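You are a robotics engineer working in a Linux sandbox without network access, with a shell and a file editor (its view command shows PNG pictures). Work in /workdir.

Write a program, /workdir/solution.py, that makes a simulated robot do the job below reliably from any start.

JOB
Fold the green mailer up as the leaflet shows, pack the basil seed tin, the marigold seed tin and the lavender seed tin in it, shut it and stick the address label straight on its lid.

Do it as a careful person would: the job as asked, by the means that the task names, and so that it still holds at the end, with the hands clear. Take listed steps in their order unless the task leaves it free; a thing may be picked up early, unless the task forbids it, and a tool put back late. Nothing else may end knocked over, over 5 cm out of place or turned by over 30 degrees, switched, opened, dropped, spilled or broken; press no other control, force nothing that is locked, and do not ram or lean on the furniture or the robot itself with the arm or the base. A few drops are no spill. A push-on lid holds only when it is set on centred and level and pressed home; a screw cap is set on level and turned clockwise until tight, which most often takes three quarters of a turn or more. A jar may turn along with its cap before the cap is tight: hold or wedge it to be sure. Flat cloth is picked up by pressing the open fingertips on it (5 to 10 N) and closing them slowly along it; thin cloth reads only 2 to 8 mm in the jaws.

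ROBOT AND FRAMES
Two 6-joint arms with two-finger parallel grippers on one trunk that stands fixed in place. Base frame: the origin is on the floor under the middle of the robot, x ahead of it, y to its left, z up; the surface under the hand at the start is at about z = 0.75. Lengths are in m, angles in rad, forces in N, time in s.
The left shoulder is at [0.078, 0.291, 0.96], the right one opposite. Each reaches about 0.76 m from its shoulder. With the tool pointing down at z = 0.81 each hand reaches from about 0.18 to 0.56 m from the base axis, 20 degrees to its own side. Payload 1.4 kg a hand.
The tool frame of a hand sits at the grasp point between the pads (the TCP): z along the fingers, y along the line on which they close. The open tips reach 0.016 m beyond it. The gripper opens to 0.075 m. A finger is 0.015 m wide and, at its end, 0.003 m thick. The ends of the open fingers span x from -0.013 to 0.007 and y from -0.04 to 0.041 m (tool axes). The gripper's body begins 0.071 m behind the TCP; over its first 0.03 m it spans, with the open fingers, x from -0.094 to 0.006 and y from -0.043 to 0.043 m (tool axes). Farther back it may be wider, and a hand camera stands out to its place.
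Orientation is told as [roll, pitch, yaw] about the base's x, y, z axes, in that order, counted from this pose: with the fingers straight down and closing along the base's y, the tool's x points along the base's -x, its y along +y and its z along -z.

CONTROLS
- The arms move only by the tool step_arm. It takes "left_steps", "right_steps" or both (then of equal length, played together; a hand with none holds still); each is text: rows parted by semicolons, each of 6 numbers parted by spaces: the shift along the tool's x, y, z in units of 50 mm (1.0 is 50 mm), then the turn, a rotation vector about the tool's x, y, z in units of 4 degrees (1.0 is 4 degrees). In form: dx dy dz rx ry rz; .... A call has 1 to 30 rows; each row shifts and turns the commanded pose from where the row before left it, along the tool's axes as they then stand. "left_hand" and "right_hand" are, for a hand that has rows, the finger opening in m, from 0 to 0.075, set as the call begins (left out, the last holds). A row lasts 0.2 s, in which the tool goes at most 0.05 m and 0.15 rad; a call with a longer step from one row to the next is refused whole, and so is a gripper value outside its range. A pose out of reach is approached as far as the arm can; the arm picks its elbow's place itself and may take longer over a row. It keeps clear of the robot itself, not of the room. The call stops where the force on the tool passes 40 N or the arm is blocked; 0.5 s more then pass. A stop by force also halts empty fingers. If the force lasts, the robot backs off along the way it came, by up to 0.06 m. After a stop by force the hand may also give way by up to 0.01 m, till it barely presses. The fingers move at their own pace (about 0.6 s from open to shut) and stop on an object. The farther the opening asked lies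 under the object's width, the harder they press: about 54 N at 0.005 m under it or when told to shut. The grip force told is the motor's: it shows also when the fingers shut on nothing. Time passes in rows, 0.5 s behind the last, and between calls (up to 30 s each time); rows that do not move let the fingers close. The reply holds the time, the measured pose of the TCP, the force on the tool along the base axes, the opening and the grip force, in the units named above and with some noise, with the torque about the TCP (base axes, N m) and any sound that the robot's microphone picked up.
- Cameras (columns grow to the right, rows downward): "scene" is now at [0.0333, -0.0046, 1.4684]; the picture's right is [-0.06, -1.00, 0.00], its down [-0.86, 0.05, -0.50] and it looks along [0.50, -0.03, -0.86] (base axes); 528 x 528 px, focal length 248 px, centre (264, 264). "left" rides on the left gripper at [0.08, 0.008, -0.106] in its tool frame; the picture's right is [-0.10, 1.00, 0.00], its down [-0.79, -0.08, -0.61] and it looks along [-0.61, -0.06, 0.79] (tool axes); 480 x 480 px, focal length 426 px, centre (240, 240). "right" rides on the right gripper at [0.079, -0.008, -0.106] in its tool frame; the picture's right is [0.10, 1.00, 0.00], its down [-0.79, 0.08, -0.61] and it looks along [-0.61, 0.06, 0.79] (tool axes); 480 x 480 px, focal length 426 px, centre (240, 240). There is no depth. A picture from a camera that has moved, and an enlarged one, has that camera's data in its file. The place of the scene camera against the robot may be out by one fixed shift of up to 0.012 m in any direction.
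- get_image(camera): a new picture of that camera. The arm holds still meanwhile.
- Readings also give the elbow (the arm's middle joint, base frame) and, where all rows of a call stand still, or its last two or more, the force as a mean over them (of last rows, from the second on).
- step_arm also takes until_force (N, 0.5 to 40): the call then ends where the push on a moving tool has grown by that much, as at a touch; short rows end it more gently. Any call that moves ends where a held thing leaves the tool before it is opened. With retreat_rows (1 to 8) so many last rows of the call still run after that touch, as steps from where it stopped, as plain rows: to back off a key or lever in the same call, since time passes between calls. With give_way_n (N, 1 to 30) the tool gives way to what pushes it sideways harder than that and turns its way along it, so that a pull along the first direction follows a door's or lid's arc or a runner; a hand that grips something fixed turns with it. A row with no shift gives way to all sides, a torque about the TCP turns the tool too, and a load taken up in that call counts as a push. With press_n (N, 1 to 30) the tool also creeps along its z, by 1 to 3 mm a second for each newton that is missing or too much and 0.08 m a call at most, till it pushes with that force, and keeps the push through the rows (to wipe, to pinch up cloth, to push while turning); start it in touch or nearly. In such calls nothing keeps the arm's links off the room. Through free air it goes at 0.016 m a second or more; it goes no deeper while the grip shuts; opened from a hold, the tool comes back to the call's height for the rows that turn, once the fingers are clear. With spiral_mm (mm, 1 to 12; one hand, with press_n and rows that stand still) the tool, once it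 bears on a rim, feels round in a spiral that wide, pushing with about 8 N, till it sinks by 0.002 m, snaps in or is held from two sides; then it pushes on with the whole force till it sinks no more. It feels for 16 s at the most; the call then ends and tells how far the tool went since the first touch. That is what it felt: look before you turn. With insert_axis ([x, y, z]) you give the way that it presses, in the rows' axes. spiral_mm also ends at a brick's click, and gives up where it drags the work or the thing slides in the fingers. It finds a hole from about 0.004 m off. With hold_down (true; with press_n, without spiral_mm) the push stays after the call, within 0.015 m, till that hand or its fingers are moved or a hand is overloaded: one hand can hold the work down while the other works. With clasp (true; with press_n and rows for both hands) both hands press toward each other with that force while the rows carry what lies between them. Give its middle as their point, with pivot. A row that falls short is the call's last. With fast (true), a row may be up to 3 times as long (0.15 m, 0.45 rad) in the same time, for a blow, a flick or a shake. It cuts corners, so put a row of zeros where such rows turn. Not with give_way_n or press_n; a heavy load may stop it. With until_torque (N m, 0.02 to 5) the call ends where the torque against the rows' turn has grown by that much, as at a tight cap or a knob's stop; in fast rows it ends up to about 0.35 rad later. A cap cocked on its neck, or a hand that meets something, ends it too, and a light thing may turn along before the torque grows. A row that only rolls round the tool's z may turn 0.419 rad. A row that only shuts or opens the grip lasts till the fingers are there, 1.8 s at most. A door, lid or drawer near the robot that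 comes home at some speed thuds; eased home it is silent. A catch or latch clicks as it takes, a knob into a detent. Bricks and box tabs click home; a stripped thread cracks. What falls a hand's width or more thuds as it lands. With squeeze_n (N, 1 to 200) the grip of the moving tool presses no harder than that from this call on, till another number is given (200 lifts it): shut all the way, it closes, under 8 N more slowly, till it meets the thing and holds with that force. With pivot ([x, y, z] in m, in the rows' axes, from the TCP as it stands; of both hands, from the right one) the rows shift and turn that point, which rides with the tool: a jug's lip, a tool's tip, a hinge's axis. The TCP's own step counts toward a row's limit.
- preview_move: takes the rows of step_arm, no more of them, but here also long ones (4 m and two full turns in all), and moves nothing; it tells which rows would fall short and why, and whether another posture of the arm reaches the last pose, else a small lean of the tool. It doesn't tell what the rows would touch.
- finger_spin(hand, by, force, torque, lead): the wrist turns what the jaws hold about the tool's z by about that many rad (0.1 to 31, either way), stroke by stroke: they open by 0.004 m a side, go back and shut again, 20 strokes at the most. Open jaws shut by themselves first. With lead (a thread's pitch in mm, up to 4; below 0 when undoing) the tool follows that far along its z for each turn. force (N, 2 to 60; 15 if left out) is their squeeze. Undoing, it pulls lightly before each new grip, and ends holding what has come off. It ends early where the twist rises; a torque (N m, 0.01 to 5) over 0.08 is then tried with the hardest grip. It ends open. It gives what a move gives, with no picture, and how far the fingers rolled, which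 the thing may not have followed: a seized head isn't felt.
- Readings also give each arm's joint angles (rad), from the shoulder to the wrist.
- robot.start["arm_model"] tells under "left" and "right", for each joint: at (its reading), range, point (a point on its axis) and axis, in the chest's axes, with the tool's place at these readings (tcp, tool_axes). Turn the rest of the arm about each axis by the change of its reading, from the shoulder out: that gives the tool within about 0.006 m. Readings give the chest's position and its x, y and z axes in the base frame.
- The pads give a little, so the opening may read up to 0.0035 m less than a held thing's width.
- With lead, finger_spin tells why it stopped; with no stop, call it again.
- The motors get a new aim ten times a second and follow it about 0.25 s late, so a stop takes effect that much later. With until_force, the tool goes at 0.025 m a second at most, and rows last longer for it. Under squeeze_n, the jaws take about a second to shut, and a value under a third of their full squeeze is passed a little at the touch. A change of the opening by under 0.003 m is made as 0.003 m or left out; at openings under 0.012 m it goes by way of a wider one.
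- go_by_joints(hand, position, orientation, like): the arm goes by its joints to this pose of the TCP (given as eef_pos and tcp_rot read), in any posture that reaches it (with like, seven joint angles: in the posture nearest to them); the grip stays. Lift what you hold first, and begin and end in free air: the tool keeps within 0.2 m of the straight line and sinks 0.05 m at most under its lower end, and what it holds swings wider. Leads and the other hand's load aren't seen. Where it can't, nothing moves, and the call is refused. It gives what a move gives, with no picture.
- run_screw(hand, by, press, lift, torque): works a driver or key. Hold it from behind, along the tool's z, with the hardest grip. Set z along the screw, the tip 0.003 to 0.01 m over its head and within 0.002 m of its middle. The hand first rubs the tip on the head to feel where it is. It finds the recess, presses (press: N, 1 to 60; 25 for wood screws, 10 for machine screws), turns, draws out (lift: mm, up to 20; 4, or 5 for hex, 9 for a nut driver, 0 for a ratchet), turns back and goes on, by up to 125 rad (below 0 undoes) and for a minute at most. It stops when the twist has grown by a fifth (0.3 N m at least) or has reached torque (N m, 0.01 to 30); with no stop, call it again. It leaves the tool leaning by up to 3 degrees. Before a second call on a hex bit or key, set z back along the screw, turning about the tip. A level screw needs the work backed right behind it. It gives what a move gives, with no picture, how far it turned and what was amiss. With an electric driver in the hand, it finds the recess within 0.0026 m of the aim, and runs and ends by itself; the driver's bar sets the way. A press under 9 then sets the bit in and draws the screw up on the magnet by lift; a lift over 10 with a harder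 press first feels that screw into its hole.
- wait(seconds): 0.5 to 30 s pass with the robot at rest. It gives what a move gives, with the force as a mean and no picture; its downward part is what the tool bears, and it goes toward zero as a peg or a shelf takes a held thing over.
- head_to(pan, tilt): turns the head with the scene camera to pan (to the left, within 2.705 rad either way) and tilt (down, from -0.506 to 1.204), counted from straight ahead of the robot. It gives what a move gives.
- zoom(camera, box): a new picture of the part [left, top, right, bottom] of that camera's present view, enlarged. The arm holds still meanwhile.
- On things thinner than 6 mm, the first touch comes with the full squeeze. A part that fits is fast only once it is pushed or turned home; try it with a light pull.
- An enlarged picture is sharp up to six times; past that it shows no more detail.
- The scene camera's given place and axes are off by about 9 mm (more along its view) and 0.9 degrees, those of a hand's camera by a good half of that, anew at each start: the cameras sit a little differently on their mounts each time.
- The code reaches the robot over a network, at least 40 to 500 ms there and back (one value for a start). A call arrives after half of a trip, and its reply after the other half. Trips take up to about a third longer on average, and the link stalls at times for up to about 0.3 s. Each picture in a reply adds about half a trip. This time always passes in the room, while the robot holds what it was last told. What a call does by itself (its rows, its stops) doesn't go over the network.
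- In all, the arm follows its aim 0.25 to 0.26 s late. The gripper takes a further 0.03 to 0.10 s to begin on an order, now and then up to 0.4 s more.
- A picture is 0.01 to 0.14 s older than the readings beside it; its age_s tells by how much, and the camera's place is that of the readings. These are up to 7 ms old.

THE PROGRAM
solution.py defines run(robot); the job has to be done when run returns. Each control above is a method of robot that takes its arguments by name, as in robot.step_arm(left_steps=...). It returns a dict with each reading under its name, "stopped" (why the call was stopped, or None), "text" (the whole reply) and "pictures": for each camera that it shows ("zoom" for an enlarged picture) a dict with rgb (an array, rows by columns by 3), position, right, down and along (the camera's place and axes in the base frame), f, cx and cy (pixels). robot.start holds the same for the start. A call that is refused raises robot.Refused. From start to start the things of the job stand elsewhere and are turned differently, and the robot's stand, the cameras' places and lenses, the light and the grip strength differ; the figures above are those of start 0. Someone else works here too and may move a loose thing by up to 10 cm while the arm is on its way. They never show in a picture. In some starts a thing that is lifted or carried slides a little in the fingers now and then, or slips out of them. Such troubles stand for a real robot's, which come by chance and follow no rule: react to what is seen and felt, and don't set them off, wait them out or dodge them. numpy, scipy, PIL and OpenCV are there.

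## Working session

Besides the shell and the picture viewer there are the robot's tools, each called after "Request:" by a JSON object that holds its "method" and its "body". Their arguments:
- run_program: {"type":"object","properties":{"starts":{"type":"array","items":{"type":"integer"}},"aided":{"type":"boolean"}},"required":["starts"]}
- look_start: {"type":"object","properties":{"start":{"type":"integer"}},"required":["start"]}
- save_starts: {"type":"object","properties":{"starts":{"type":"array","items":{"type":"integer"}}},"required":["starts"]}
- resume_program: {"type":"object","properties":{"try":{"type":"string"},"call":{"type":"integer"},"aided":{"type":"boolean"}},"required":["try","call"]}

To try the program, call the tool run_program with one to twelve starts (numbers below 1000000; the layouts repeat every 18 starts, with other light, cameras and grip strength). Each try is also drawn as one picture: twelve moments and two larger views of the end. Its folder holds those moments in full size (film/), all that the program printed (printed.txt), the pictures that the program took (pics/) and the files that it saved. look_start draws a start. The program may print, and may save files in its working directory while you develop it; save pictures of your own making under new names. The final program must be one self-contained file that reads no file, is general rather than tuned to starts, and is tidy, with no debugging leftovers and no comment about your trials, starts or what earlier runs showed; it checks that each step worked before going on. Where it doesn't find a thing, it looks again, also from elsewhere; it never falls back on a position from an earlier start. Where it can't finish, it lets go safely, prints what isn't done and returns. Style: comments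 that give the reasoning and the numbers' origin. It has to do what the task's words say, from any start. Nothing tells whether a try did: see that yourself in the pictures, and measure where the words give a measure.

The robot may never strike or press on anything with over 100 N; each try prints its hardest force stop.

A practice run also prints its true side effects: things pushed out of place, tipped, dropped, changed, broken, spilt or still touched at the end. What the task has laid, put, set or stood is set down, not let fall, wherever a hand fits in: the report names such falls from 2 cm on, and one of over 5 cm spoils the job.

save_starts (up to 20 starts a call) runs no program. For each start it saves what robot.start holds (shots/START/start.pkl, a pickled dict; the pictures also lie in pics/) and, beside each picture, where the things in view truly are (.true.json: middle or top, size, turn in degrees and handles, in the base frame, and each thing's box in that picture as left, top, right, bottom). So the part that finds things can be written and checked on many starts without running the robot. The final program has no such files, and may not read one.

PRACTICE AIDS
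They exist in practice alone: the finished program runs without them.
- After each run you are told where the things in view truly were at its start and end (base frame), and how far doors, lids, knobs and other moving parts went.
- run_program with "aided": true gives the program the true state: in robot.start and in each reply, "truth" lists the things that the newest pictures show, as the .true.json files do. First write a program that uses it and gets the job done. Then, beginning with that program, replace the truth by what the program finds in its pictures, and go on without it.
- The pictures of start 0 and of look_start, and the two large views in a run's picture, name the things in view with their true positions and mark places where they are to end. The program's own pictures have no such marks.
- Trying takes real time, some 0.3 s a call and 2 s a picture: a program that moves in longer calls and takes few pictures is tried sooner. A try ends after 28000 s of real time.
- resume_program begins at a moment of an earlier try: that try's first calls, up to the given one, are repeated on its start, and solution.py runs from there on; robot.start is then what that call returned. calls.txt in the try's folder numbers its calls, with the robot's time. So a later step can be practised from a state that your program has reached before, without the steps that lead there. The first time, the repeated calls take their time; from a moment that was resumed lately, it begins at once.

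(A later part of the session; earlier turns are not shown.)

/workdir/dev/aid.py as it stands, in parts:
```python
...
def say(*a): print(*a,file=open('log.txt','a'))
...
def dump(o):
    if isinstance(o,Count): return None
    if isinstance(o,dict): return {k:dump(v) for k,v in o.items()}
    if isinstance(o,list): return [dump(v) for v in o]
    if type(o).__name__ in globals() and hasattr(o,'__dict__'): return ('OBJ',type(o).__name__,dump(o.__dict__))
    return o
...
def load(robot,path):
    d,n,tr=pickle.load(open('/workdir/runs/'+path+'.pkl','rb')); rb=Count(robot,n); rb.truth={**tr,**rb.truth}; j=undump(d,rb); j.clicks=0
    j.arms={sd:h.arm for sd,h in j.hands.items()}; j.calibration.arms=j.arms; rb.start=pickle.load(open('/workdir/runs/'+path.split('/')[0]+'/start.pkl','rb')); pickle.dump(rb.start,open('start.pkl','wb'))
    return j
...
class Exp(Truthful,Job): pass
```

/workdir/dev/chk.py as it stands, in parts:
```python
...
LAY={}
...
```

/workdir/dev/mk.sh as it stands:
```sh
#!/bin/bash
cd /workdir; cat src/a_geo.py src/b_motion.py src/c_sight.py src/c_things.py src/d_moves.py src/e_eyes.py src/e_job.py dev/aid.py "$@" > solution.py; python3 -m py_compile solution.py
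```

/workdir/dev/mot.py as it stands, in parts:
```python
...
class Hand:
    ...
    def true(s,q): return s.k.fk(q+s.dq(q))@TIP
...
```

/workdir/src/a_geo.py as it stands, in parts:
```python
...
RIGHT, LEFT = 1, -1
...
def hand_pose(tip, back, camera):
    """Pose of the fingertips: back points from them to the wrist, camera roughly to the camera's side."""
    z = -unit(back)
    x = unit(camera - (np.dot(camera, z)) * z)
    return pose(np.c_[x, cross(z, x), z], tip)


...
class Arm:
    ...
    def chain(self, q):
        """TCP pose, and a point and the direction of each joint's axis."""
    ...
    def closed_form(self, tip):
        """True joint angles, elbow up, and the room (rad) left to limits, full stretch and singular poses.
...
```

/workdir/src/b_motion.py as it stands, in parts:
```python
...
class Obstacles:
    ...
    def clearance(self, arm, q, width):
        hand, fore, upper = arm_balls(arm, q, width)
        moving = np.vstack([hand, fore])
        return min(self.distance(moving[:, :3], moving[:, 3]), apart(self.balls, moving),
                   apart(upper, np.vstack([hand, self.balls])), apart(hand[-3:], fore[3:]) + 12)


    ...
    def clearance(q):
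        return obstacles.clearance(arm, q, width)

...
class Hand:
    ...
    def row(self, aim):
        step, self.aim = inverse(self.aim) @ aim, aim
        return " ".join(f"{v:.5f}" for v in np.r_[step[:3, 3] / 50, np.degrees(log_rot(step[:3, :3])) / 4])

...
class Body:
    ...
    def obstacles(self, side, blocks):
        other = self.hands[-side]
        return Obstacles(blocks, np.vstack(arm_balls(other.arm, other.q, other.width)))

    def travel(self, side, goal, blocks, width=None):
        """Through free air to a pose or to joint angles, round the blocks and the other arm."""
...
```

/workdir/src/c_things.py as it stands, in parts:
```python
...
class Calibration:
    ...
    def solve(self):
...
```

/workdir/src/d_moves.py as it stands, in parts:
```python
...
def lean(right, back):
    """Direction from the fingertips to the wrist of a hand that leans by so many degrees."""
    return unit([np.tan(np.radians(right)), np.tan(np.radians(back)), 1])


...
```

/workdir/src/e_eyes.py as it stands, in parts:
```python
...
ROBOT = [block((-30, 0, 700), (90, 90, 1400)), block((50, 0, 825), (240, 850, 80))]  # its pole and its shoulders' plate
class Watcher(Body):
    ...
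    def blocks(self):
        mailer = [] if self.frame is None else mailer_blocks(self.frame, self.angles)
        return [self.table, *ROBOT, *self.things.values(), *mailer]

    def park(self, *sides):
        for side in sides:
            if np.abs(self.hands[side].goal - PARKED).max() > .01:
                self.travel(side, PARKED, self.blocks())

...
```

```bash
cd /workdir; for s in 27 35 36 40; do echo "#### $s"; grep -v '^cal\|^\[\|   \[m' runs/075_start$s/log.txt | cut -c1-210; done
```

```text
#### 27
gauge [-1.8  2.2  0.7] edge 194.1638558015665 tray [  1.  -1. -15.] label [-4.  1.  0.] 214s
SAVED cal call 112 t=229
look |  | box [0 0] -0 tilt 0
===== fold up the front wall
SAVED s1 call 113 t=229
place [ 294. -101.   19.] -0.89 [330. -55. -36.] 0.53
glance 0 |  | box [0 0] 0 tilt 0
slid R p=[ 73 149  -1] lag=[-23   0   5] rot=5 F=[ 7  0 19] w=0.0 L p=[-54   2   2] lag=[ 5 -2  2] rot=1 F=[ 1 -1  3] w=0.0 |  | box [15  7] 24 tilt 0
look |  | box [15  7] 24 tilt 0
place [327. -71. -12.] -1.19 [330. -55. -36.] 0.53
glance 0 |  | box [0 0] 0 tilt 0
slid R p=[100 125  -2] lag=[-51  25   6] rot=12 F=[11 -2 25] w=0.0 L p=[-49   1   3] lag=[ 0 -1  2] rot=0 F=[ 3 -1  3] w=0.0 |  | box [8 8] 10 tilt 0
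look |  | box [ 3 10] 10 tilt 0
place [337. -63. -26.] -0.20 [330. -55. -36.] 0.53
glance 0 |  | box [0 0] 0 tilt 0
slid R p=[ 63 142   1] lag=[-13   8   4] rot=3 F=[ 5 -2 19] w=0.0 L p=[-50  -4   1] lag=[1 4 3] rot=1 F=[-1 -2  9] w=0.0 |  | box [5 4] 6 tilt 0
look |  | box [4 6] 6 tilt 0
place [333. -62. -30.] 0.22 [330. -55. -36.] 0.53
glance 0 |  | box [0 0] 0 tilt 0
slid R p=[ 70 148   0] lag=[-21   2   4] rot=5 F=[ 6  0 21] w=0.0 L p=[-44  -2   3] lag=[-6  2  1] rot=1 F=[3 0 5] w=0.0 |  | box [16  3] 4 tilt 0
look |  | box [7 3] 4 tilt 0
place [329. -62. -32.] 0.28 [330. -55. -36.] 0.53
glance 0 |  | box [0 0] 0 tilt 0
slid R p=[ 63 148   1] lag=[-13   1   3] rot=3 F=[ 5 -1 16] w=0.0 L p=[-47  -1   3] lag=[-3  1  2] rot=1 F=[2 0 2] w=0.0 |  | box [9 4] 2 tilt 0
look |  | box [5 3] 2 tilt 0
place [330. -60. -34.] 0.50 [330. -55. -36.] 0.53
glance 0 |  | box [0 0] 0 tilt 0
   SAYS 270 right hand out of reach, approached as far as the arm can: row 4 (row 4: the arm would meet the robot's body; short by 0.009 m and 0.035 rad)
squeezed -2.3 L p=[-71 -81  -4] lag=[2 6 9] rot=2 F=[ 0  0 26] w=53.8 |  | box [-1  1] 0 tilt 0
pried L p=[-71 -45  -1] lag=[  2 -25  22] rot=6 F=[ 1  2 21] w=0.0 | front=3 | box [-1  1] 0 tilt 0
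pry rest L p=[-70 -69  43] lag=[ 1 -2  3] rot=1 F=[ 0  2 -1] w=73.7 |  | box [-1  1] 0 tilt 0
squeezed 0.4 L p=[-72 -84  -5] lag=[3 9 9] rot=2 F=[ 0  2 27] w=49.3 |  | box [-1  1] 0 tilt 0
pried L p=[-72 -84  -5] lag=[3 9 9] rot=2 F=[ 0  2 27] w=49.3 |  | box [-1  1] 0 tilt 0
pry rest L p=[-72 -73  28] lag=[ 2 -3  1] rot=0 F=[ 0  1 -2] w=74.3 |  | box [-1  1] 0 tilt 0
touch z=2.2 L p=[-66 -95  12] lag=[-1 -1 -2] rot=0 F=[-2 -3  9] w=40.3 |  | box [-1  1] 0 tilt 0
under L p=[-66 -84  13] lag=[0 1 2] rot=0 F=[ 0 -2  1] w=40.5 |  | box [-1  1] 0 tilt 0
set L p=[-66  -7  37] lag=[-1 -1 -1] rot=0 F=[ 0  1 -2] w=40.3 R p=[49 17  0] lag=[-6  3  6] rot=1 F=[-1  0 18] w=19.9 | front=5 | box [-1  1] 0 tilt 0
look | front=5 | box [-1  1] 0 tilt 0
===== fold up the front wall
SAVED s2 call 322 t=648
place [331. -60. -34.] 0.54 [330. -55. -36.] 0.53
glance 0 |  | box [0 0] 0 tilt 0
   SAYS 330 right hand out of reach, approached as far as the arm can: row 5 (row 5: the arm would meet the robot's body; short by 0.023 m and 0.087 rad)
squeezed -3.0 L p=[-71 -79  -5] lag=[ 2  3 10] rot=1 F=[ 1 -1 25] w=60.9 |  | box [0 0] 0 tilt 0
pried L p=[-73 -66  10] lag=[ 4 -4 10] rot=2 F=[ 0 -2 25] w=54.0 | front=38 | box [0 0] 0 tilt 0
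pry rest L p=[-70 -68  44] lag=[ 1 -3  2] rot=0 F=[ 0 -1  0] w=73.9 | front=17 | box [0 0] 0 tilt 0
touch z=1.5 L p=[-67 -97  12] lag=[ 0  1 -2] rot=0 F=[-1 -7 12] w=39.9 |  | box [0 0] 0 tilt 0
under L p=[-66 -83  13] lag=[-1  0  1] rot=0 F=[-1  1  1] w=39.9 |  | box [0 0] 0 tilt 0
set L p=[-66  -5  38] lag=[-1 -2 -2] rot=1 F=[ 1 -2  2] w=39.9 R p=[50 17 -1] lag=[-6  3  6] rot=2 F=[-1  0 21] w=19.9 | front=139 Rfe=-4 Lfe=-4 | box [-1  1] 0 tilt 0
look | front=83 | box [-1  1] 0 tilt 0
===== fold up the back wall
SAVED s3 call 381 t=765
place [332. -60. -34.] -2.80 [368.  31. -98.] 1.03
glance 0 |  | box [0 0] 0 tilt 0
pinched R p=[-35 -56  25] lag=[0 0 1] rot=0 F=[ 2 -1  1] w=1.5 |  | box [-1 -2] 1 tilt 0
slid R p=[-34 -57  30] lag=[-1  1  0] rot=0 F=[3 4 0] w=1.5 | front=81 | box [2 2] 1 tilt 2
look | front=83 | box [3 4] 1 tilt 0
place [365.  27. -97.] 0.96 [368.  31. -98.] 1.03
glance 0 |  | box [0 0] 0 tilt 0
squeezed -3.6 R p=[  3 225  -4] lag=[-6  1  7] rot=1 F=[-2  0 25] w=59.2 |  | box [ 0 -1] 0 tilt 0
pried R p=[ -5 192  -1] lag=[ 2 29 20] rot=7 F=[-1 -2 20] w=0.0 |  | box [ 0 -1] 0 tilt 0
pry rest R p=[ -3 226  42] lag=[ 0 -5  3] rot=1 F=[ 1  0 -1] w=73.9 |  | box [ 0 -1] 0 tilt 0
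squeezed 0.3 R p=[  4 231  -4] lag=[-8 -5  6] rot=2 F=[-3 -2 28] w=50.0 |  | box [ 0 -1] 0 tilt 0
pried R p=[  4 231  -4] lag=[-8 -5  6] rot=2 F=[-3 -2 28] w=50.0 |  | box [ 0 -1] 0 tilt 0
pry rest R p=[ -5 228  25] lag=[ 2 -2  2] rot=1 F=[ 0  0 -1] w=73.9 |  | box [ 0 -1] 0 tilt 0
touch z=2.2 R p=[ -4 246  12] lag=[-1  1 -2] rot=1 F=[1 2 5] w=39.9 |  | box [ 0 -1] 0 tilt 0
under R p=[ -6 234  16] lag=[ 0  0 -1] rot=0 F=[-2  0 -2] w=39.9 |  | box [ 0 -1] 0 tilt 0
lifted R p=[ -6 179 139] lag=[-1  1 -1] rot=0 F=[-1  1 -1] w=39.9 L p=[ -1 -17  -3] lag=[-5  3  6] rot=1 F=[-1  3 20] w=0.0 |  | box [ 0 -1] 0 tilt 0
deep R p=[-15 152  98] lag=[ 1 -1  0] rot=0 F=[-1  0  0] w=39.9 |  | box [ 0 -1] 0 tilt 0
pinched R p=[-14 165  85] lag=[ 0 -1  4] rot=0 F=[0 0 0] w=0.0 |  | box [ 0 -1] 0 tilt 0
felt -14.027751052133908 202.52170218028272
set R p=[-13  46 117] lag=[-1 -1  0] rot=0 F=[2 3 0] w=0.0 L p=[ -1 -17  -3] lag=[-5  3  6] rot=1 F=[-1  1 21] w=0.0 |  | box [ 0 -1] 0 tilt 0
back R p=[-15 125 123] lag=[ 1 -2  1] rot=1 F=[-2 -1 -1] w=0.0 |  | box [ 0 -1] 0 tilt 0
look | front=83 | box [ 0 -1] 0 tilt 0
===== fold up the back wall
SAVED s4 call 469 t=941
place [365.  28. -97.] 0.97 [368.  31. -98.] 1.03
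glance 0 |  | box [0 0] 0 tilt 0
squeezed -3.2 R p=[  5 225  -5] lag=[-8  1  8] rot=2 F=[-1 -1 25] w=60.7 |  | box [0 0] 0 tilt 0
pried R p=[  0 217  10] lag=[-3  4  9] rot=2 F=[-1  2 25] w=53.3 | tuck=37 | box [0 0] 0 tilt 0
pry rest R p=[ -6 225  43] lag=[ 3 -4  1] rot=1 F=[ 0  1 -2] w=74.3 | tuck=16 | box [0 0] 0 tilt 0
touch z=2.0 R p=[ -1 246  12] lag=[-5  1 -2] rot=1 F=[2 2 6] w=40.3 |  | box [0 0] 0 tilt 0
under R p=[ -6 233  14] lag=[0 0 0] rot=0 F=[0 1 0] w=40.3 |  | box [0 0] 0 tilt 0
lifted R p=[ -5 179 139] lag=[-2  0 -1] rot=0 F=[ 1  1 -2] w=40.3 L p=[ -1 -17  -3] lag=[-5  4  6] rot=1 F=[-1  1 21] w=0.0 | back=26 lid=14 tuck=24 | box [0 0] 0 tilt 0
deep R p=[-12 151  95] lag=[-2  0  3] rot=0 F=[1 2 1] w=40.3 | back=31 lid=10 tuck=18 | box [0 0] 0 tilt 0
pinched R p=[-13 158  89] lag=[-1  5  0] rot=2 F=[ 0 -1  0] w=1.5 | back=22 lid=29 tuck=5 | box [0 1] 0 tilt 0
felt -14.027896812384427 195.8838526185293
set R p=[-13  42 112] lag=[-1  1 -1] rot=0 F=[4 5 6] w=1.5 L p=[ -1 -16  -3] lag=[-5  3  6] rot=1 F=[-1  0 20] w=0.0 | back=147 lid=-76 tuck=-0 | box [1 2] -1 tilt 0
back R p=[-12 119 118] lag=[-1  0  1] rot=1 F=[ 0 -2  0] w=1.3 | back=87 lid=-39 tuck=2 | box [1 1] -1 tilt 0
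look | front=83 back=82 lid=-39 tuck=7 Rbe=-12 Lbe=-12 | box [1 2] -1 tilt 0
===== fold in the right front ear
SAVED s5 call 537 t=1068
place [364.  26. -98.] -2.29 [408. -60.  -2.] 0.22
glance 0 |  | box [0 0] 0 tilt 0
pinched R p=[-34 -55  22] lag=[-1 -1  3] rot=0 F=[1 4 0] w=1.5 |  | box [0 2] 0 tilt 0
slid R p=[-36 -57  31] lag=[ 1  0 -1] rot=1 F=[ 2 -2  1] w=1.5 | front=78 | box [-8 -1] 1 tilt 4
look | front=80 back=79 lid=-40 tuck=7 Rbe=-12 Lbe=-12 | box [-8 -2] 2 tilt 0
place [407. -52.  -0.] -0.11 [404. -60.  -2.] 0.21
TROUBLE the mailer can't be moved from where it lies R p=[ 401 -173  219] lag=[ 0 -1  0] rot=1 F=[0 0 1] w=30.4 L p=[-509 -186  226] lag=[-4  0 -4] rot=1 F=[0 1 1] w=0.0 |  | box [0 0] 0 tilt 0
look | front=80 back=79 lid=-40 tuck=7 Rbe=-12 Lbe=-12 | box [0 0] 0 tilt 0
look | front=80 back=79 lid=-40 tuck=7 Rbe=-12 Lbe=-12 | box [0 0] 0 tilt 0
===== fold in the right front ear
SAVED s6 call 556 t=1104
place [407. -52.  -0.] -0.11 [404. -60.  -2.] 0.21
TROUBLE the mailer can't be moved from where it lies R p=[ 401 -173  219] lag=[ 0 -1  0] rot=1 F=[0 0 1] w=30.4 L p=[-509 -186  226] lag=[-4  0 -4] rot=1 F=[0 1 1] w=0.0 |  | box [0 0] 0 tilt 0
look | front=80 back=79 lid=-40 tuck=7 Rbe=-12 Lbe=-12 | box [0 0] 0 tilt 0
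look | front=80 back=79 lid=-40 tuck=7 Rbe=-12 Lbe=-12 | box [0 0] 0 tilt 0
#### 35
gauge [-1.  -4.2 -0.7] edge 369.966326361891 tray [ -8.  -2. -15.] label [2. 2. 0.] 202s
SAVED cal call 113 t=212
look |  | box [0 0] 0 tilt 0
===== fold up the front wall
SAVED s1 call 114 t=212
place [ 481. -144.  -26.] -3.47 [ 506. -140.   18.] 0.49
glance 0 |  | box [0 0] 0 tilt 0
slid R p=[53  3  3] lag=[-1  0  2] rot=0 F=[ 2 -3 11] w=0.0 L p=[-107  -30    0] lag=[1 4 4] rot=1 F=[-1 -3  6] w=0.0 |  | box [-3 -7] -16 tilt 0
look |  | box [-3 -4] -17 tilt 0
place [ 501. -138.    1.] -1.64 [ 506. -140.   18.] 0.49
glance 0 |  | box [0 0] 0 tilt 0
slid R p=[49  8  3] lag=[ 1 -8  1] rot=2 F=[ 1 -4  4] w=0.0 L p=[-105  -32    1] lag=[-2  5  4] rot=1 F=[ 1 -3  8] w=0.0 |  | box [ 3 -5] -6 tilt 0
look |  | box [-5 11] -7 tilt 0
place [ 515. -132.   11.] -1.10 [ 506. -135.   18.] 0.49
glance 0 |  | box [0 0] 0 tilt 0
slid R p=[109 -44   2] lag=[-3 18  2] rot=4 F=[ 1 -6 12] w=0.0 L p=[-51   0   1] lag=[-1  4  4] rot=1 F=[-2 -3  8] w=0.0 |  | box [ 6 -1] -4 tilt 0
look |  | box [7 4] -4 tilt 0
place [ 512. -141.   14.] -0.92 [ 506. -140.   18.] 0.49
glance 0 |  | box [0 0] 0 tilt 0
slid R p=[53  5  2] lag=[-2 -1  2] rot=0 F=[ 1 -4 10] w=0.0 L p=[-107   29    0] lag=[0 5 5] rot=1 F=[-2 -5 10] w=0.0 |  | box [6 2] 1 tilt 0
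look |  | box [ 6 11] 1 tilt 0
place [ 518. -143.   19.] -0.95 [ 506. -140.   18.] 0.49
glance 0 |  | box [0 0] 0 tilt 0
slid R p=[51  8  2] lag=[ 0 -4  2] rot=1 F=[ 2 -3  9] w=0.0 L p=[-108   33    1] lag=[2 1 4] rot=1 F=[-4 -4  9] w=0.0 |  | box [6 7] 3 tilt 0
look |  | box [6 7] 2 tilt 0
place [ 515. -144.   20.] -0.94 [ 506. -140.   18.] 0.49
glance 0 |  | box [0 0] 0 tilt 0
slid R p=[53 -4  2] lag=[-2  8  2] rot=2 F=[ 0 -4 11] w=0.0 L p=[-107   31    0] lag=[1 3 5] rot=1 F=[-1 -5 12] w=0.0 |  | box [6 2] 2 tilt 0
look |  | box [ 8 13] 4 tilt 0
TROUBLE the mailer could not be brought within reach R p=[ 193 -411  226] lag=[ 1  2 -2] rot=1 F=[1 1 1] w=0.0 L p=[-672  -36  226] lag=[-1 -3 -4] rot=1 F=[-1  1  0] w=0.0 |  | box [0 0] 0 tilt 0
look |  | box [0 0] 0 tilt 0
look |  | box [0 0] 0 tilt 0
===== fold up the front wall
SAVED s2 call 301 t=541
place [ 521. -144.   22.] -1.24 [ 506. -140.   18.] 0.49
glance 0 |  | box [0 0] 0 tilt 0
slid R p=[50  7  2] lag=[ 1 -4  2] rot=1 F=[ 2 -5 12] w=0.0 L p=[-109   32    2] lag=[2 2 3] rot=1 F=[1 0 7] w=0.0 |  | box [6 9] 4 tilt 0
look |  | box [ 6 10] 4 tilt 0
place [ 517. -143.   22.] -1.13 [ 506. -140.   18.] 0.49
glance 0 |  | box [0 0] 0 tilt 0
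slid R p=[51 11  3] lag=[-1 -7  1] rot=2 F=[2 2 6] w=0.0 L p=[-107   34    1] lag=[ 0 -1  4] rot=0 F=[-3 -5  7] w=0.0 |  | box [ 6 12] 5 tilt 0
look |  | box [ 7 13] 5 tilt 0
place [ 521. -143.   23.] -1.31 [ 506. -140.   18.] 0.49
glance 0 |  | box [0 0] 0 tilt 0
slid R p=[51  7  2] lag=[ 0 -3  2] rot=1 F=[ 2 -3 11] w=0.0 L p=[-107   36    2] lag=[ 0 -2  3] rot=0 F=[2 1 5] w=0.0 |  | box [6 8] 4 tilt 0
look |  | box [6 8] 4 tilt 0
place [ 516. -144.   22.] -1.10 [ 506. -140.   18.] 0.49
glance 0 |  | box [0 0] 0 tilt 0
slid R p=[52  5  2] lag=[-1 -1  2] rot=0 F=[ 1 -5  9] w=0.0 L p=[-107   35    1] lag=[ 1 -1  4] rot=0 F=[-3 -4  8] w=0.0 |  | box [6 7] 3 tilt 0
look |  | box [ 6 11] 3 tilt 0
place [ 518. -143.   21.] -1.09 [ 506. -140.   18.] 0.49
glance 0 |  | box [0 0] 0 tilt 0
slid R p=[51  9  2] lag=[ 0 -5  2] rot=1 F=[ 2 -6  8] w=0.0 L p=[-108   35    1] lag=[ 1 -2  4] rot=0 F=[-4 -4  7] w=0.0 |  | box [8 7] 3 tilt 0
look |  | box [8 8] 3 tilt 0
place [ 516. -146.   21.] -1.03 [ 506. -140.   18.] 0.49
glance 0 |  | box [0 0] 0 tilt 0
slid R p=[52  5  2] lag=[-1 -1  2] rot=0 F=[ 0 -7  9] w=0.0 L p=[-108   34    1] lag=[1 0 4] rot=1 F=[-1 -4  6] w=0.0 |  | box [7 6] 3 tilt 0
look |  | box [ 6 10] 4 tilt 0
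TROUBLE the mailer could not be brought within reach R p=[ 195 -406  225] lag=[2 0 0] rot=1 F=[0 0 2] w=0.0 L p=[-671  -30  223] lag=[ 1 -5 -1] rot=1 F=[0 1 1] w=0.0 |  | box [0 0] 0 tilt 0
look |  | box [0 0] 0 tilt 0
look |  | box [0 0] 0 tilt 0
#### 36
gauge [8.2 0.4 0.1] edge 280.19853262129766 tray [ -3.  -4. -15.] label [0. 1. 0.] 206s
SAVED cal call 112 t=211
look |  | box [0 0] 0 tilt 0
===== fold up the front wall
SAVED s1 call 113 t=211
place [403. -69. -18.] 0.32 [416. -65.  -6.] 1.08
glance 0 |  | box [0 0] 0 tilt 0
slid R p=[49  4  3] lag=[ 1 -4  2] rot=1 F=[ 2 -5 10] w=0.0 L p=[-108   33    2] lag=[2 1 2] rot=0 F=[-1  1  4] w=0.0 |  | box [-3  1] -4 tilt 0
look |  | box [-3  1] -4 tilt 0
place [417. -62. -10.] 0.80 [416. -60.  -6.] 1.08
glance 0 |  | box [0 0] 0 tilt 0
   SAYS 152 stopped in row 5 (left hand): the arm was blocked (hand on something outside); the commanded pose is now the measured one
TROUBLE a move was stopped: stopped in row 5 (left hand): the arm was blocked (hand on something outside); the commanded pose is now the measured one R p=[45 19  3] lag=[0 0 0] rot=0 F=[2 0 5] w=19.8 L p=[-71 -
look |  | box [1 2] 0 tilt 0
look |  | box [0 0] 0 tilt 0
===== fold up the front wall
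SAVED s2 call 159 t=306
place [419. -63. -10.] 0.76 [416. -65.  -6.] 1.08
glance 0 |  | box [0 0] 0 tilt 0
squeezed -2.7 L p=[-79 -79  -7] lag=[10  4 11] rot=2 F=[ 0 -2 26] w=59.8 |  | box [ 0 -1] 0 tilt 0
pried L p=[-75 -66  12] lag=[ 6 -4  9] rot=3 F=[-1 -3 28] w=57.0 | front=34 | box [0 0] 0 tilt 0
pry rest L p=[-75 -80  32] lag=[ 6 10 14] rot=3 F=[0 0 0] w=73.9 | front=15 | box [0 0] 0 tilt 0
touch z=0.5 L p=[-68 -95  11] lag=[ 2 -1 -1] rot=1 F=[-1 -2  6] w=40.0 |  | box [-1  0] 0 tilt 0
under L p=[-67 -84  11] lag=[1 1 2] rot=0 F=[-2 -4  7] w=40.0 |  | box [-1  0] 0 tilt 0
set L p=[-64  -2  42] lag=[-3 -5 -5] rot=1 F=[1 0 4] w=39.7 R p=[49 16  0] lag=[-6  4  6] rot=1 F=[ 2 -2 26] w=19.8 | front=139 Rfe=-3 Lfe=-3 | box [-1  0] 0 tilt 0
look | front=83 | box [-1  0] 0 tilt 0
===== fold up the back wall
SAVED s3 call 218 t=418
place [419. -62. -10.] -1.69 [ 388.   85. -100.] 1.44
glance 0 |  | box [0 0] 0 tilt 0
pinched R p=[ 33 -56  28] lag=[ 2  0 -2] rot=0 F=[0 0 0] w=1.6 |  | box [0 1] 0 tilt 0
slid R p=[ 34 -58  31] lag=[ 1  1 -1] rot=0 F=[1 4 0] w=1.6 |  | box [ 1 -2] -0 tilt 2
look | front=81 | box [3 5] -1 tilt 0
place [388.  68. -94.] 1.02 [ 388.   85. -100.] 1.44
glance 0 |  | box [0 0] 0 tilt 0
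squeezed -0.4 R p=[  4 229  -4] lag=[-7 -3  7] rot=2 F=[ 1  2 30] w=65.6 |  | box [0 0] 0 tilt 0
pried R p=[ -4 193   0] lag=[ 0 28 19] rot=7 F=[ 2 -2 26] w=0.0 | tuck=2 | box [0 0] 0 tilt 0
pry rest R p=[  0 225  38] lag=[-3 -4  6] rot=2 F=[-1  0 -1] w=73.6 |  | box [0 0] 0 tilt 0
squeezed 0.4 R p=[  5 232  -4] lag=[-8 -6  6] rot=2 F=[ 1  1 31] w=66.6 |  | box [0 0] 0 tilt 0
pried R p=[  1 217  12] lag=[-4  4  6] rot=2 F=[ 1  2 29] w=56.3 | tuck=38 | box [0 0] 0 tilt 0
pry rest R p=[ -2 228  38] lag=[-2 -6  5] rot=2 F=[-1  0 -2] w=74.2 | tuck=17 | box [0 0] 0 tilt 0
touch z=2.5 R p=[ -5 246  13] lag=[-1  1 -2] rot=0 F=[0 2 6] w=40.0 |  | box [0 0] 0 tilt 0
under R p=[ -5 233  17] lag=[-1  1 -2] rot=0 F=[-1  0 -1] w=40.3 |  | box [0 0] 0 tilt 0
lifted R p=[ -7 179 139] lag=[ 0  0 -1] rot=0 F=[ 0  1 -1] w=40.3 L p=[ -4 -15  -1] lag=[-2  1  4] rot=1 F=[-1  1 20] w=0.0 | back=26 lid=14 tuck=25 | box [0 0] 0 tilt 0
deep R p=[-14 150  99] lag=[ 0  2 -1] rot=1 F=[2 1 0] w=40.3 | back=32 lid=11 tuck=19 | box [0 0] 0 tilt 0
pinched R p=[-11 161  88] lag=[-3  3  2] rot=1 F=[ 1 -3  2] w=1.6 | back=20 lid=31 tuck=6 | box [0 0] 0 tilt 0
felt -14.33855350246472 195.84082571819528
set R p=[-11  41 111] lag=[-4  1 -1] rot=1 F=[3 4 7] w=1.3 L p=[ -4 -14  -1] lag=[-2  0  4] rot=1 F=[ 0  0 22] w=0.0 | back=149 lid=-79 tuck=-2 | box [1 1] 0 tilt 0
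back R p=[-10 119 118] lag=[-4  0  2] rot=1 F=[ 0 -2  0] w=1.3 | back=89 lid=-42 tuck=1 Lbe=-36 | box [0 1] 0 tilt 0
look | front=81 back=84 lid=-42 tuck=5 Rbe=-18 Lbe=-18 | box [0 1] 0 tilt 0
===== fold in the right front ear
SAVED s4 call 313 t=598
place [388.  67. -94.] -2.42 [480. -33. -14.] 1.33
TROUBLE the left hand can't reach [440. 129. 823.] R p=[125 557 235] lag=[-5  1 -7] rot=2 F=[-1  0 -1] w=40.3 L p=[ 183 -396  234] lag=[ -1   1 -10] rot=3 F=[-1 -1  1] w=0.0 |  | box [0 0] 0 tilt 0
look | front=81 back=84 lid=-42 tuck=5 Rbe=-18 Lbe=-18 | box [0 0] 0 tilt 0
look | front=81 back=84 lid=-42 tuck=5 Rbe=-18 Lbe=-18 | box [0 0] 0 tilt 0
===== fold in the right front ear
SAVED s5 call 314 t=598
place [388.  67. -94.] -2.42 [480. -33. -14.] 1.33
TROUBLE the left hand can't reach [440. 129. 823.] R p=[125 557 235] lag=[-5  1 -7] rot=2 F=[-1  0 -1] w=40.3 L p=[ 183 -396  234] lag=[ -1   1 -10] rot=3 F=[-1 -1  1] w=0.0 |  | box [0 0] 0 tilt 0
look | front=81 back=84 lid=-42 tuck=5 Rbe=-18 Lbe=-18 | box [0 0] 0 tilt 0
look | front=81 back=84 lid=-42 tuck=5 Rbe=-18 Lbe=-18 | box [0 0] 0 tilt 0
#### 40
gauge [-0.4  4.4  0.1] edge 216.63842403708463 tray [ -4.  -3. -15.] label [1. 1. 0.] 207s
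SAVED cal call 113 t=209
look |  | box [0 0] 0 tilt 0
===== fold up the front wall
SAVED s1 call 114 t=209
place [ 336. -225.  -21.] -1.53 [ 367. -157.  -14.] 0.36
glance 0 |  | box [0 0] 0 tilt 0
slid R p=[ 61 -17   2] lag=[-11  16   2] rot=5 F=[ 3 -3 16] w=0.0 L p=[-99  30   1] lag=[-7  4  3] rot=1 F=[ 5 -3  7] w=0.0 |  | box [ 20 -13] -5 tilt 0
look |  | box [ 4 -3] -6 tilt 0
place [ 363. -161.  -20.] -0.87 [ 367. -156.  -14.] 0.36
glance 0 |  | box [0 0] 0 tilt 0
slid R p=[ 61 -24   2] lag=[-11  24   3] rot=6 F=[ 3 -5 18] w=0.0 L p=[-104  -32    2] lag=[-1  2  3] rot=1 F=[ 0 -1  4] w=0.0 |  | box [  8 -13] -7 tilt 0
look |  | box [ 5 -9] -5 tilt 0
place [ 357. -159.  -19.] -0.05 [ 363. -146.  -16.] 0.36
glance 0 |  | box [0 0] 0 tilt 0
slid R p=[ 71 -17   2] lag=[-21  17   3] rot=6 F=[ 6 -3 17] w=0.0 L p=[-105  -33    2] lag=[0 3 2] rot=1 F=[3 1 3] w=0.0 |  | box [15 -7] -3 tilt 0
look |  | box [ 7 -5] -3 tilt 0
place [ 356. -152.  -19.] 0.10 [ 363. -146.  -16.] 0.36
glance 0 |  | box [0 0] 0 tilt 0
slid R p=[ 79 -26   1] lag=[-29  26   3] rot=9 F=[ 7 -2 24] w=0.0 L p=[-104  -32    2] lag=[-1  2  2] rot=0 F=[ 2 -3  2] w=0.0 |  | box [ 19 -10] -3 tilt 0
look |  | box [12 -6] -3 tilt 0
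place [ 354. -156.  -19.] 0.10 [ 363. -146.  -16.] 0.36
glance 0 |  | box [0 0] 0 tilt 0
slid R p=[ 67 -17   2] lag=[-18  17   2] rot=6 F=[ 7 -3 17] w=0.0 L p=[-107  -30    2] lag=[2 0 2] rot=1 F=[ 2 -1  2] w=0.0 |  | box [11 -7] -3 tilt 0
look |  | box [ 5 -5] -3 tilt 0
place [ 357. -150.  -19.] 0.10 [ 363. -146.  -16.] 0.36
glance 0 |  | box [0 0] 0 tilt 0
slid R p=[ 77 -24   1] lag=[-28  23   3] rot=8 F=[ 9 -2 24] w=0.0 L p=[-100  -32    2] lag=[-4  2  2] rot=1 F=[ 3 -1  4] w=0.0 |  | box [ 16 -11] -2 tilt 0
look |  | box [ 5 -7] -3 tilt 0
TROUBLE the mailer could not be brought within reach R p=[320 -19 219] lag=[1 2 0] rot=0 F=[-1  0  0] w=0.0 L p=[-552 -333  228] lag=[ 1 -1 -1] rot=1 F=[-1  1  1] w=0.0 |  | box [0 0] 0 tilt 0
look |  | box [0 0] 0 tilt 0
look |  | box [0 0] 0 tilt 0
===== fold up the front wall
SAVED s2 call 294 t=531
place [ 355. -149.  -19.] 0.17 [ 363. -146.  -16.] 0.36
glance 0 |  | box [0 0] 0 tilt 0
slid R p=[ 76 -22   1] lag=[-26  22   3] rot=8 F=[ 7 -3 22] w=0.0 L p=[-104  -31    2] lag=[0 1 2] rot=1 F=[ 1 -2  0] w=0.0 |  | box [ 15 -10] -3 tilt 0
look |  | box [ 9 -8] -2 tilt 0
place [ 353. -153.  -18.] 0.16 [ 363. -146.  -16.] 0.36
glance 0 |  | box [0 0] 0 tilt 0
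slid R p=[ 71 -17   1] lag=[-22  17   3] rot=6 F=[ 7 -3 20] w=0.0 L p=[-103  -30    2] lag=[-2  1  2] rot=0 F=[2 1 2] w=0.0 |  | box [ 16 -10] -3 tilt 0
look |  | box [13 -8] -2 tilt 0
place [ 352. -157.  -18.] 0.12 [ 363. -146.  -16.] 0.36
glance 0 |  | box [0 0] 0 tilt 0
slid R p=[ 73 -22   1] lag=[-24  21   3] rot=7 F=[ 7 -2 21] w=0.0 L p=[-100  -32    3] lag=[-5  2  2] rot=1 F=[ 3 -1  3] w=0.0 |  | box [ 14 -11] -3 tilt 0
look |  | box [ 6 -7] -3 tilt 0
place [ 355. -150.  -19.] 0.16 [ 363. -146.  -16.] 0.36
glance 0 |  | box [0 0] 0 tilt 0
slid R p=[ 76 -25   1] lag=[-26  24   3] rot=8 F=[ 8 -3 24] w=0.0 L p=[-103  -31    3] lag=[-1  1  2] rot=1 F=[ 2 -1  3] w=0.0 |  | box [ 14 -11] -3 tilt 0
look |  | box [ 7 -7] -3 tilt 0
place [ 355. -151.  -19.] 0.14 [ 363. -146.  -16.] 0.36
glance 0 |  | box [0 0] 0 tilt 0
slid R p=[ 75 -21   1] lag=[-25  20   3] rot=8 F=[ 9 -5 22] w=0.0 L p=[-108  -28    2] lag=[ 3 -2  2] rot=0 F=[ 2 -2  2] w=0.0 |  | box [15 -9] -4 tilt 0
look |  | box [ 8 -6] -4 tilt 0
place [ 355. -152.  -20.] -0.00 [ 363. -146.  -16.] 0.36
glance 0 |  | box [0 0] 0 tilt 0
slid R p=[ 75 -22   1] lag=[-25  22   3] rot=8 F=[ 7 -3 20] w=0.0 L p=[-98 -31   2] lag=[-6  1  2] rot=1 F=[ 3 -1  3] w=0.0 |  | box [ 17 -11] -4 tilt 0
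look |  | box [ 9 -7] -4 tilt 0
TROUBLE the mailer could not be brought within reach R p=[316 -11 218] lag=[2 0 1] rot=0 F=[1 0 0] w=0.0 L p=[-547 -341  228] lag=[-2 -3 -1] rot=1 F=[-1  1  1] w=0.0 |  | box [0 0] 0 tilt 0
look |  | box [0 0] 0 tilt 0
look |  | box [0 0] 0 tilt 0
```

```bash
cd /workdir; cat dev/off.py dev/plan.py dev/lib.py; ls shots | tr '\n' ' '; ls shots/0 shots/0/pics; python3 -c "
import json,glob
for t in json.load(open(glob.glob('shots/17/pics/*scene*.true.json')[0]))[:40]:
    if isinstance(t,dict) and not t['name'].startswith('green mailer '): print({k:v for k,v in t.items() if k in('name','centre','size','yaw','top')})
" 2>&1 | head -30
```

```text
# offline helpers: library + layouts
import pickle,json,itertools
exec(''.join(open('/workdir/'+f).read() for f in('src/a_geo.py','src/b_motion.py','src/c_sight.py','src/c_things.py','src/d_moves.py','src/e_job.py','dev/x0.py')))
import sys; sys.path.insert(0,'/workdir/dev')
from chk import LAY,arm_parts,box_parts,env_parts,dist,draw,hand_parts,HN
_st=pickle.load(open('/workdir/shots/3/start.pkl','rb'))
ARMS={s:Arm(_st,s) for s in(1,-1)}
np.set_printoptions(precision=2,suppress=True,linewidth=200)
class FJ:
    def __init__(s,k):
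        L=LAY[k]; s.room=room_of(L); s.edge=L['edge']; s.frame=box_frame(*L['box']); s.hands={sd:type('H',(),dict(arm=ARMS[sd])) for sd in(1,-1)}
def survey(variants,card,lays=range(18),n=2000):
    for k in lays:
        j=FJ(k); o=[]
        for needs in variants:
            F=best_frame(j,needs,card,j.frame,show=False); o.append('%5.2f %-18s'%(j.score,np.round(frame_of(F)).astype(int)))
        print('%2d e=%d'%(k,j.edge),' | '.join(o),flush=True)
def hp(side,T,w): return {n:apply(T,v) for n,v in zip(HN,hand_parts(w,side))}
TABLE={'table':np.array([(x,y,z) for x in(-900,900) for y in(-900,900) for z in(-50,0)],float)}
def check(need,angles,skip=(),lift=np.eye(4)):
    B={k:v for k,v in box_parts(lift,angles).items() if not any(str(x)==k for x in skip)}; H={s:hp(s,*need[s]) for s in need}; o=''
    for s in H: o+=' %s: box %s low %.0f'%(NAME[s][0],dist(H[s],B),min(v[:,2].min() for k,v in H[s].items() if k[0]!='f'))
    if len(H)==2: o+=' hands %s'%(dist(H[1],H[-1]),)
    print(o)
# offline: places of all steps in all layouts
exec(open('/workdir/dev/off.py').read())
class Got(Exception): pass
class Dry(Job):
    def __init__(s,k):
        f=FJ(k); s.__dict__.update(f.__dict__); s.angles={n:0 for n in PANELS}
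    def place_for(s,needs):
        P=Placer(ARMS,s.room[1:],s.edge); card=card_points(s.angles); n=0
        for _ in range(6):
            now=place_of(s.frame); goal,r=P.best(now,needs,card); r0=P.rate(now,needs,card)
            if r0>max(.6*r,.15): raise Got('%4.1f%s'%(r0,'*'*n))
            try: way,grip=P.way(now,goal,wall_grips(s.angles['front']) if s.angles['front']>60 else drag_grips(False),card)
            except Trouble: raise Got('STUCK%.1f'%r)
            s.frame=box_frame(*way[-1]); n+=1
        raise Got('NO%.1f'%r)
STEPS=[('front',(),{'front':88}),('back',(),{'back':85,'lid':-42})]+[('ear',(s,w),{(w+' ear',s):88}) for s in(1,-1) for w in('front','back')]+[('side',(s,),{(k,s):90 for k in('outer','top','inner')}) for s in(1,-1)]+[('wing',(-1,),{('wing',-1):92,'lid':-13}),('wing',(1,),{('wing',1):92}),('tuck',(1,),{'tuck':82,'lid':-40})]
if __name__=='__main__':
    print('     '+''.join('%-9s'%(n[:3]+''.join('RL'[x<0] if not isinstance(x,str) else x[0] for x in a)) for n,a,_ in STEPS))
    for k in map(int,sys.argv[1:]):
        j=Dry(k); o='%2d   '%k
        for n,a,ang in STEPS:
            try: getattr(j,'fold_'+n)(*a)
            except Got as e: o+='%-9s'%e
            j.angles.update(ang)
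        print(o,j.edge,flush=True)
import pickle,time,sys,glob,json
exec(''.join(open('/workdir/src/'+f).read() for f in('a_geo.py','b_motion.py','c_sight.py','c_things.py','d_moves.py','e_eyes.py','e_job.py'))+open('/workdir/dev/aid.py').read())
np.set_printoptions(precision=1,suppress=True,linewidth=200)
def entries(run,kind=None):
    f=open('/workdir/runs/%s/data.pkl'%run,'rb'); o=[]
    while True:
        try: e=pickle.load(f)
        except EOFError: return o
        if kind in(None,e['kind']): e['data']['rgb']=cv2.imdecode(e['data']['rgb'],1); e['run']=run; o.append(e)
def truth_of(e):
    class R: truth=e['truth']
    return true_state(R)
def start_of(run): return pickle.load(open('/workdir/runs/%s/start.pkl'%run,'rb'))
def sheet(ims,path='/workdir/view/a.png',cols=4,size=400):
    S=[cv2.resize(np.uint8(np.clip(i,0,255))[...,::-1].copy(),(size,size),interpolation=cv2.INTER_AREA) for i in ims]; S=S+[S[0]*0]*(-len(S)%cols)
    cv2.imwrite(path,np.vstack([np.hstack(S[i:i+cols]) for i in range(0,len(S),cols)]))
def overlay(P,cam,angles,tag=''):
    im=np.uint8(np.clip(P.rgb*1.3,0,255)).copy(); E=Edges(P,cam,angles,3)
    for p,o,f in zip(E.pixels,E.outer,E.found): cv2.circle(im,tuple(np.int32(p*8)),10,((255,255,0) if o else (0,255,255)) if f else (255,0,0),-1,shift=3)
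    cv2.putText(im,tag,(3,16),0,.6,(255,255,255),2); return im
0 1 10 11 12 13 14 15 16 17 2 3 4 5 6 7 8 9 shots/0:
pics
start.pkl

shots/0/pics:
000_left.json
000_left.png
000_left.true.json
000_right.json
000_right.png
000_right.true.json
000_scene.json
000_scene.png
000_scene.true.json
Traceback (most recent call last):
  File "<string>", line 3, in <module>
    for t in json.load(open(glob.glob('shots/17/pics/*scene*.true.json')[0]))[:40]:
             ~~~~~~~~~~~~~~~~~~~~~~~~~~~~~~~~~~~~~~~~~~~~~~~~~~~~~~~~~~~~~~~~^^^^^
KeyError: slice(None, 40, None)
```

```bash
cd /workdir; grep -n "LAY" dev/chk.py | cut -c1-300 | head; grep -n -A8 "def room_of" dev/x0.py | cut -c1-260; python3 -c "
import sys; sys.path.insert(0,'dev')
from chk import LAY
import numpy as np
for k in range(18): print(k,{a:(np.round(b).astype(int).tolist() if not isinstance(b,(dict,str)) else b) for a,b in LAY[k].items()})
" | cut -c1-220
```

```text
45:LAY={}
53:    LAY[s]=dict(box=(*g('green mailer'),m['yaw']+90),tray=g('seed tin tray') if 'seed tin tray' in d else TR[s],label=g('address label') if 'address label' in d else LB[s])
54:    LAY[s]['edge']=LAY[s]['label'][0]-203
75:    for s in LAY: print(s,{k:np.round(v).tolist() for k,v in LAY[s].items()})
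1:def room_of(L):
2-    e=L['edge']; tx,ty=L['tray']; lx,ly=L['label']
3-    return [block((e+500,0,700),(1000,3000,100)),block((tx,ty,770),(176,176,42)),block((lx+24,ly,787),(145,120,76)),block((e+484,0,900),(140,1000,400)),block((-30,0,700),(90,90,1400)),block((50,0,825),(240,850,80))]
4-frame_of=place_of
5-def best_frame(j,needs,card,near,show=True):
6-    P=Placer({s:j.hands[s].arm for s in(1,-1)},j.room[1:],j.edge); p,j.score=P.best(place_of(near),needs,card)
7-    if show: print('   frame',np.round(p),'score %.2f'%j.score)
8-    return box_frame(*p)
9-def front_needs():
0 {'box': [395, -69, -18], 'tray': [450, 290], 'label': [475, -370], 'edge': 272}
1 {'box': [396, -32, 28], 'tray': [442, 298], 'label': [474, -370], 'edge': 271}
2 {'box': [408, -4, -39], 'tray': [453, 347], 'label': [474, -370], 'edge': 271}
3 {'box': [461, -66, -3], 'tray': [514, 238], 'label': [524, -420], 'edge': 321}
4 {'box': [336, -229, -21], 'tray': [394, 141], 'label': [424, -520], 'edge': 221}
5 {'box': [411, -179, -30], 'tray': [450, 150], 'label': [474, -520], 'edge': 271}
6 {'box': [444, -30, 10], 'tray': [510, 335], 'label': [524, -320], 'edge': 321}
7 {'box': [462, -82, -29], 'tray': [493, 273], 'label': [524, -370], 'edge': 321}
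8 {'box': [470, -3, 17], 'tray': [565, 330], 'label': [574, -320], 'edge': 371}
9 {'box': [296, -103, 18], 'tray': [358, 220], 'label': [373, -427], 'edge': 170}
10 {'box': [382, 58, -26], 'tray': [442, 344], 'label': [474, -320], 'edge': 271}
11 {'box': [358, 45, 18], 'tray': [402, 380], 'label': [424, -320], 'edge': 221}
12 {'box': [434, -145, -30], 'tray': [495, 195], 'label': [524, -470], 'edge': 321}
13 {'box': [365, -153, -28], 'tray': [397, 158], 'label': [424, -520], 'edge': 221}
14 {'box': [353, -132, 10], 'tray': [395, 190], 'label': [424, -470], 'edge': 221}
15 {'box': [328, -122, -5], 'tray': [395, 190], 'label': [424, -470], 'edge': 221}
16 {'box': [442, -103, 5], 'tray': [515, 209], 'label': [513, -475], 'edge': 310}
17 {'box': [482, -140, -25], 'tray': [548, 169], 'label': [574, -470], 'edge': 371}
```

View /workdir/shots/17/pics/000_scene.png

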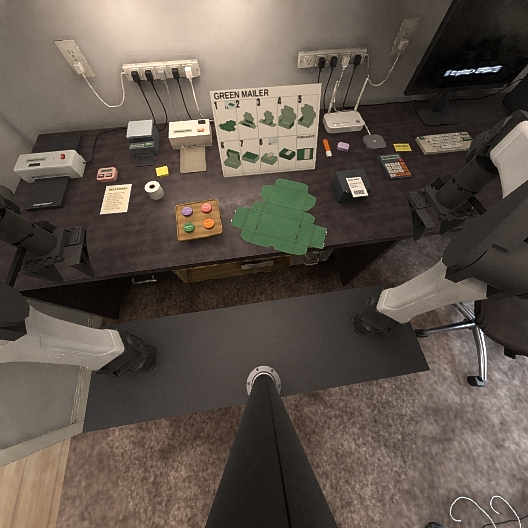

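```bash
cd /workdir; python3 -c "
import json,glob
for k in (17,9,4):
  d=json.load(open(glob.glob('shots/%d/pics/*scene*.true.json'%k)[0]))
  d=d if isinstance(d,list) else [v for v in d.values() if isinstance(v,list) and v and isinstance(v[0],dict)][0]
  for t in d:
    if not t['name'].startswith('green mailer '): print(k,{k:v for k,v in t.items() if k in('name','centre','size','yaw')})
" 2>&1 | cut -c1-150 | head -40
```

```text
17 {'name': 'green mailer', 'centre': [0.482, -0.14, 0.751], 'size': [0.171, 0.107, 0.002], 'yaw': -115.0}
17 {'name': 'basil seed tin', 'centre': [0.507, 0.204, 0.782], 'size': [0.042, 0.042, 0.017], 'yaw': -86.0}
17 {'name': 'marigold seed tin', 'centre': [0.512, 0.128, 0.782], 'size': [0.042, 0.042, 0.017], 'yaw': -86.0}
17 {'name': 'lavender seed tin', 'centre': [0.583, 0.21, 0.782], 'size': [0.042, 0.042, 0.017], 'yaw': -86.0}
17 {'name': 'address label', 'centre': [0.574, -0.47, 0.825], 'size': [0.06, 0.095, 0.0], 'yaw': -90.0}
17 {'name': 'label feeder', 'centre': [0.61, -0.47, 0.787], 'size': [0.12, 0.118, 0.075], 'yaw': -90.0}
17 {'name': 'seed tin tray', 'centre': [0.548, 0.169, 0.765], 'size': [0.17, 0.17, 0.031], 'yaw': -86.0}
9 {'name': 'green mailer', 'centre': [0.296, -0.103, 0.751], 'size': [0.171, 0.107, 0.002], 'yaw': -72.0}
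9 {'name': 'basil seed tin', 'centre': [0.317, 0.255, 0.782], 'size': [0.042, 0.042, 0.017], 'yaw': -85.0}
9 {'name': 'marigold seed tin', 'centre': [0.323, 0.179, 0.782], 'size': [0.042, 0.042, 0.017], 'yaw': -85.0}
9 {'name': 'lavender seed tin', 'centre': [0.393, 0.261, 0.782], 'size': [0.042, 0.042, 0.017], 'yaw': -85.0}
9 {'name': 'address label', 'centre': [0.373, -0.427, 0.825], 'size': [0.06, 0.095, 0.0], 'yaw': -90.0}
9 {'name': 'tomato seed tin', 'centre': [0.399, 0.186, 0.782], 'size': [0.042, 0.042, 0.017], 'yaw': -85.0}
9 {'name': 'seed tin tray', 'centre': [0.358, 0.22, 0.765], 'size': [0.17, 0.17, 0.031], 'yaw': -85.0}
4 {'name': 'green mailer', 'centre': [0.336, -0.229, 0.751], 'size': [0.171, 0.107, 0.002], 'yaw': -111.0}
4 {'name': 'basil seed tin', 'centre': [0.356, 0.179, 0.782], 'size': [0.042, 0.042, 0.017], 'yaw': -90.0}
4 {'name': 'marigold seed tin', 'centre': [0.356, 0.103, 0.782], 'size': [0.042, 0.042, 0.017], 'yaw': -90.0}
4 {'name': 'lavender seed tin', 'centre': [0.432, 0.18, 0.782], 'size': [0.042, 0.042, 0.017], 'yaw': -90.0}
4 {'name': 'address label', 'centre': [0.424, -0.52, 0.825], 'size': [0.06, 0.095, 0.0], 'yaw': -90.0}
4 {'name': 'tomato seed tin', 'centre': [0.432, 0.104, 0.782], 'size': [0.042, 0.042, 0.017], 'yaw': -90.0}
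```

```bash
cd /workdir; cat > dev/p2.py <<'E'
def run(robot):
    pickle.dump(robot.start,open('start.pkl','wb'))
    j=Exp(robot); j.park(RIGHT,LEFT); rng=np.random.default_rng(0); out=[]
    for s in(1,-1):
        h=j.hands[s]; q0=h.arm.solve(hand_pose((380,-s*150,900),Z,-X)); j.travel(s,q0,j.blocks()); n=0
        while n<250:
            T=hand_pose((rng.uniform(170,400),rng.uniform(-350,200)*s,rng.uniform(735,860)),lean(*rng.uniform(-45,45,2)),rng.normal(size=3))
            q,room=h.arm.closed_form(T)
            if room<.1: continue
            O=j.obstacles(s,ROBOT); c=O.clearance(h.arm,q,60)
            if c>50 or c<-30: continue
            q=h.arm.solve(T); qs=[q0+(q-q0)*f for f in np.r_[np.linspace(0,.6,9)[1:],np.linspace(.6,1,21)[1:]]]
            aim=h.aim; rows=[h.row(h.arm.chain(x)[0]) for x in qs]; h.aim=aim
            try: r=robot.preview_move(**{h.name+'_steps':';'.join(rows)})
            except robot.Refused as e: say(e); continue
            out.append((s,qs,r['text'],j.hands[-s].q)); n+=1
            if n<3: say(r['text'])
        j.park(s)
    pickle.dump(out,open('prev.pkl','wb'))
E
dev/mk.sh dev/p2.py
```

```text
(no output)
```

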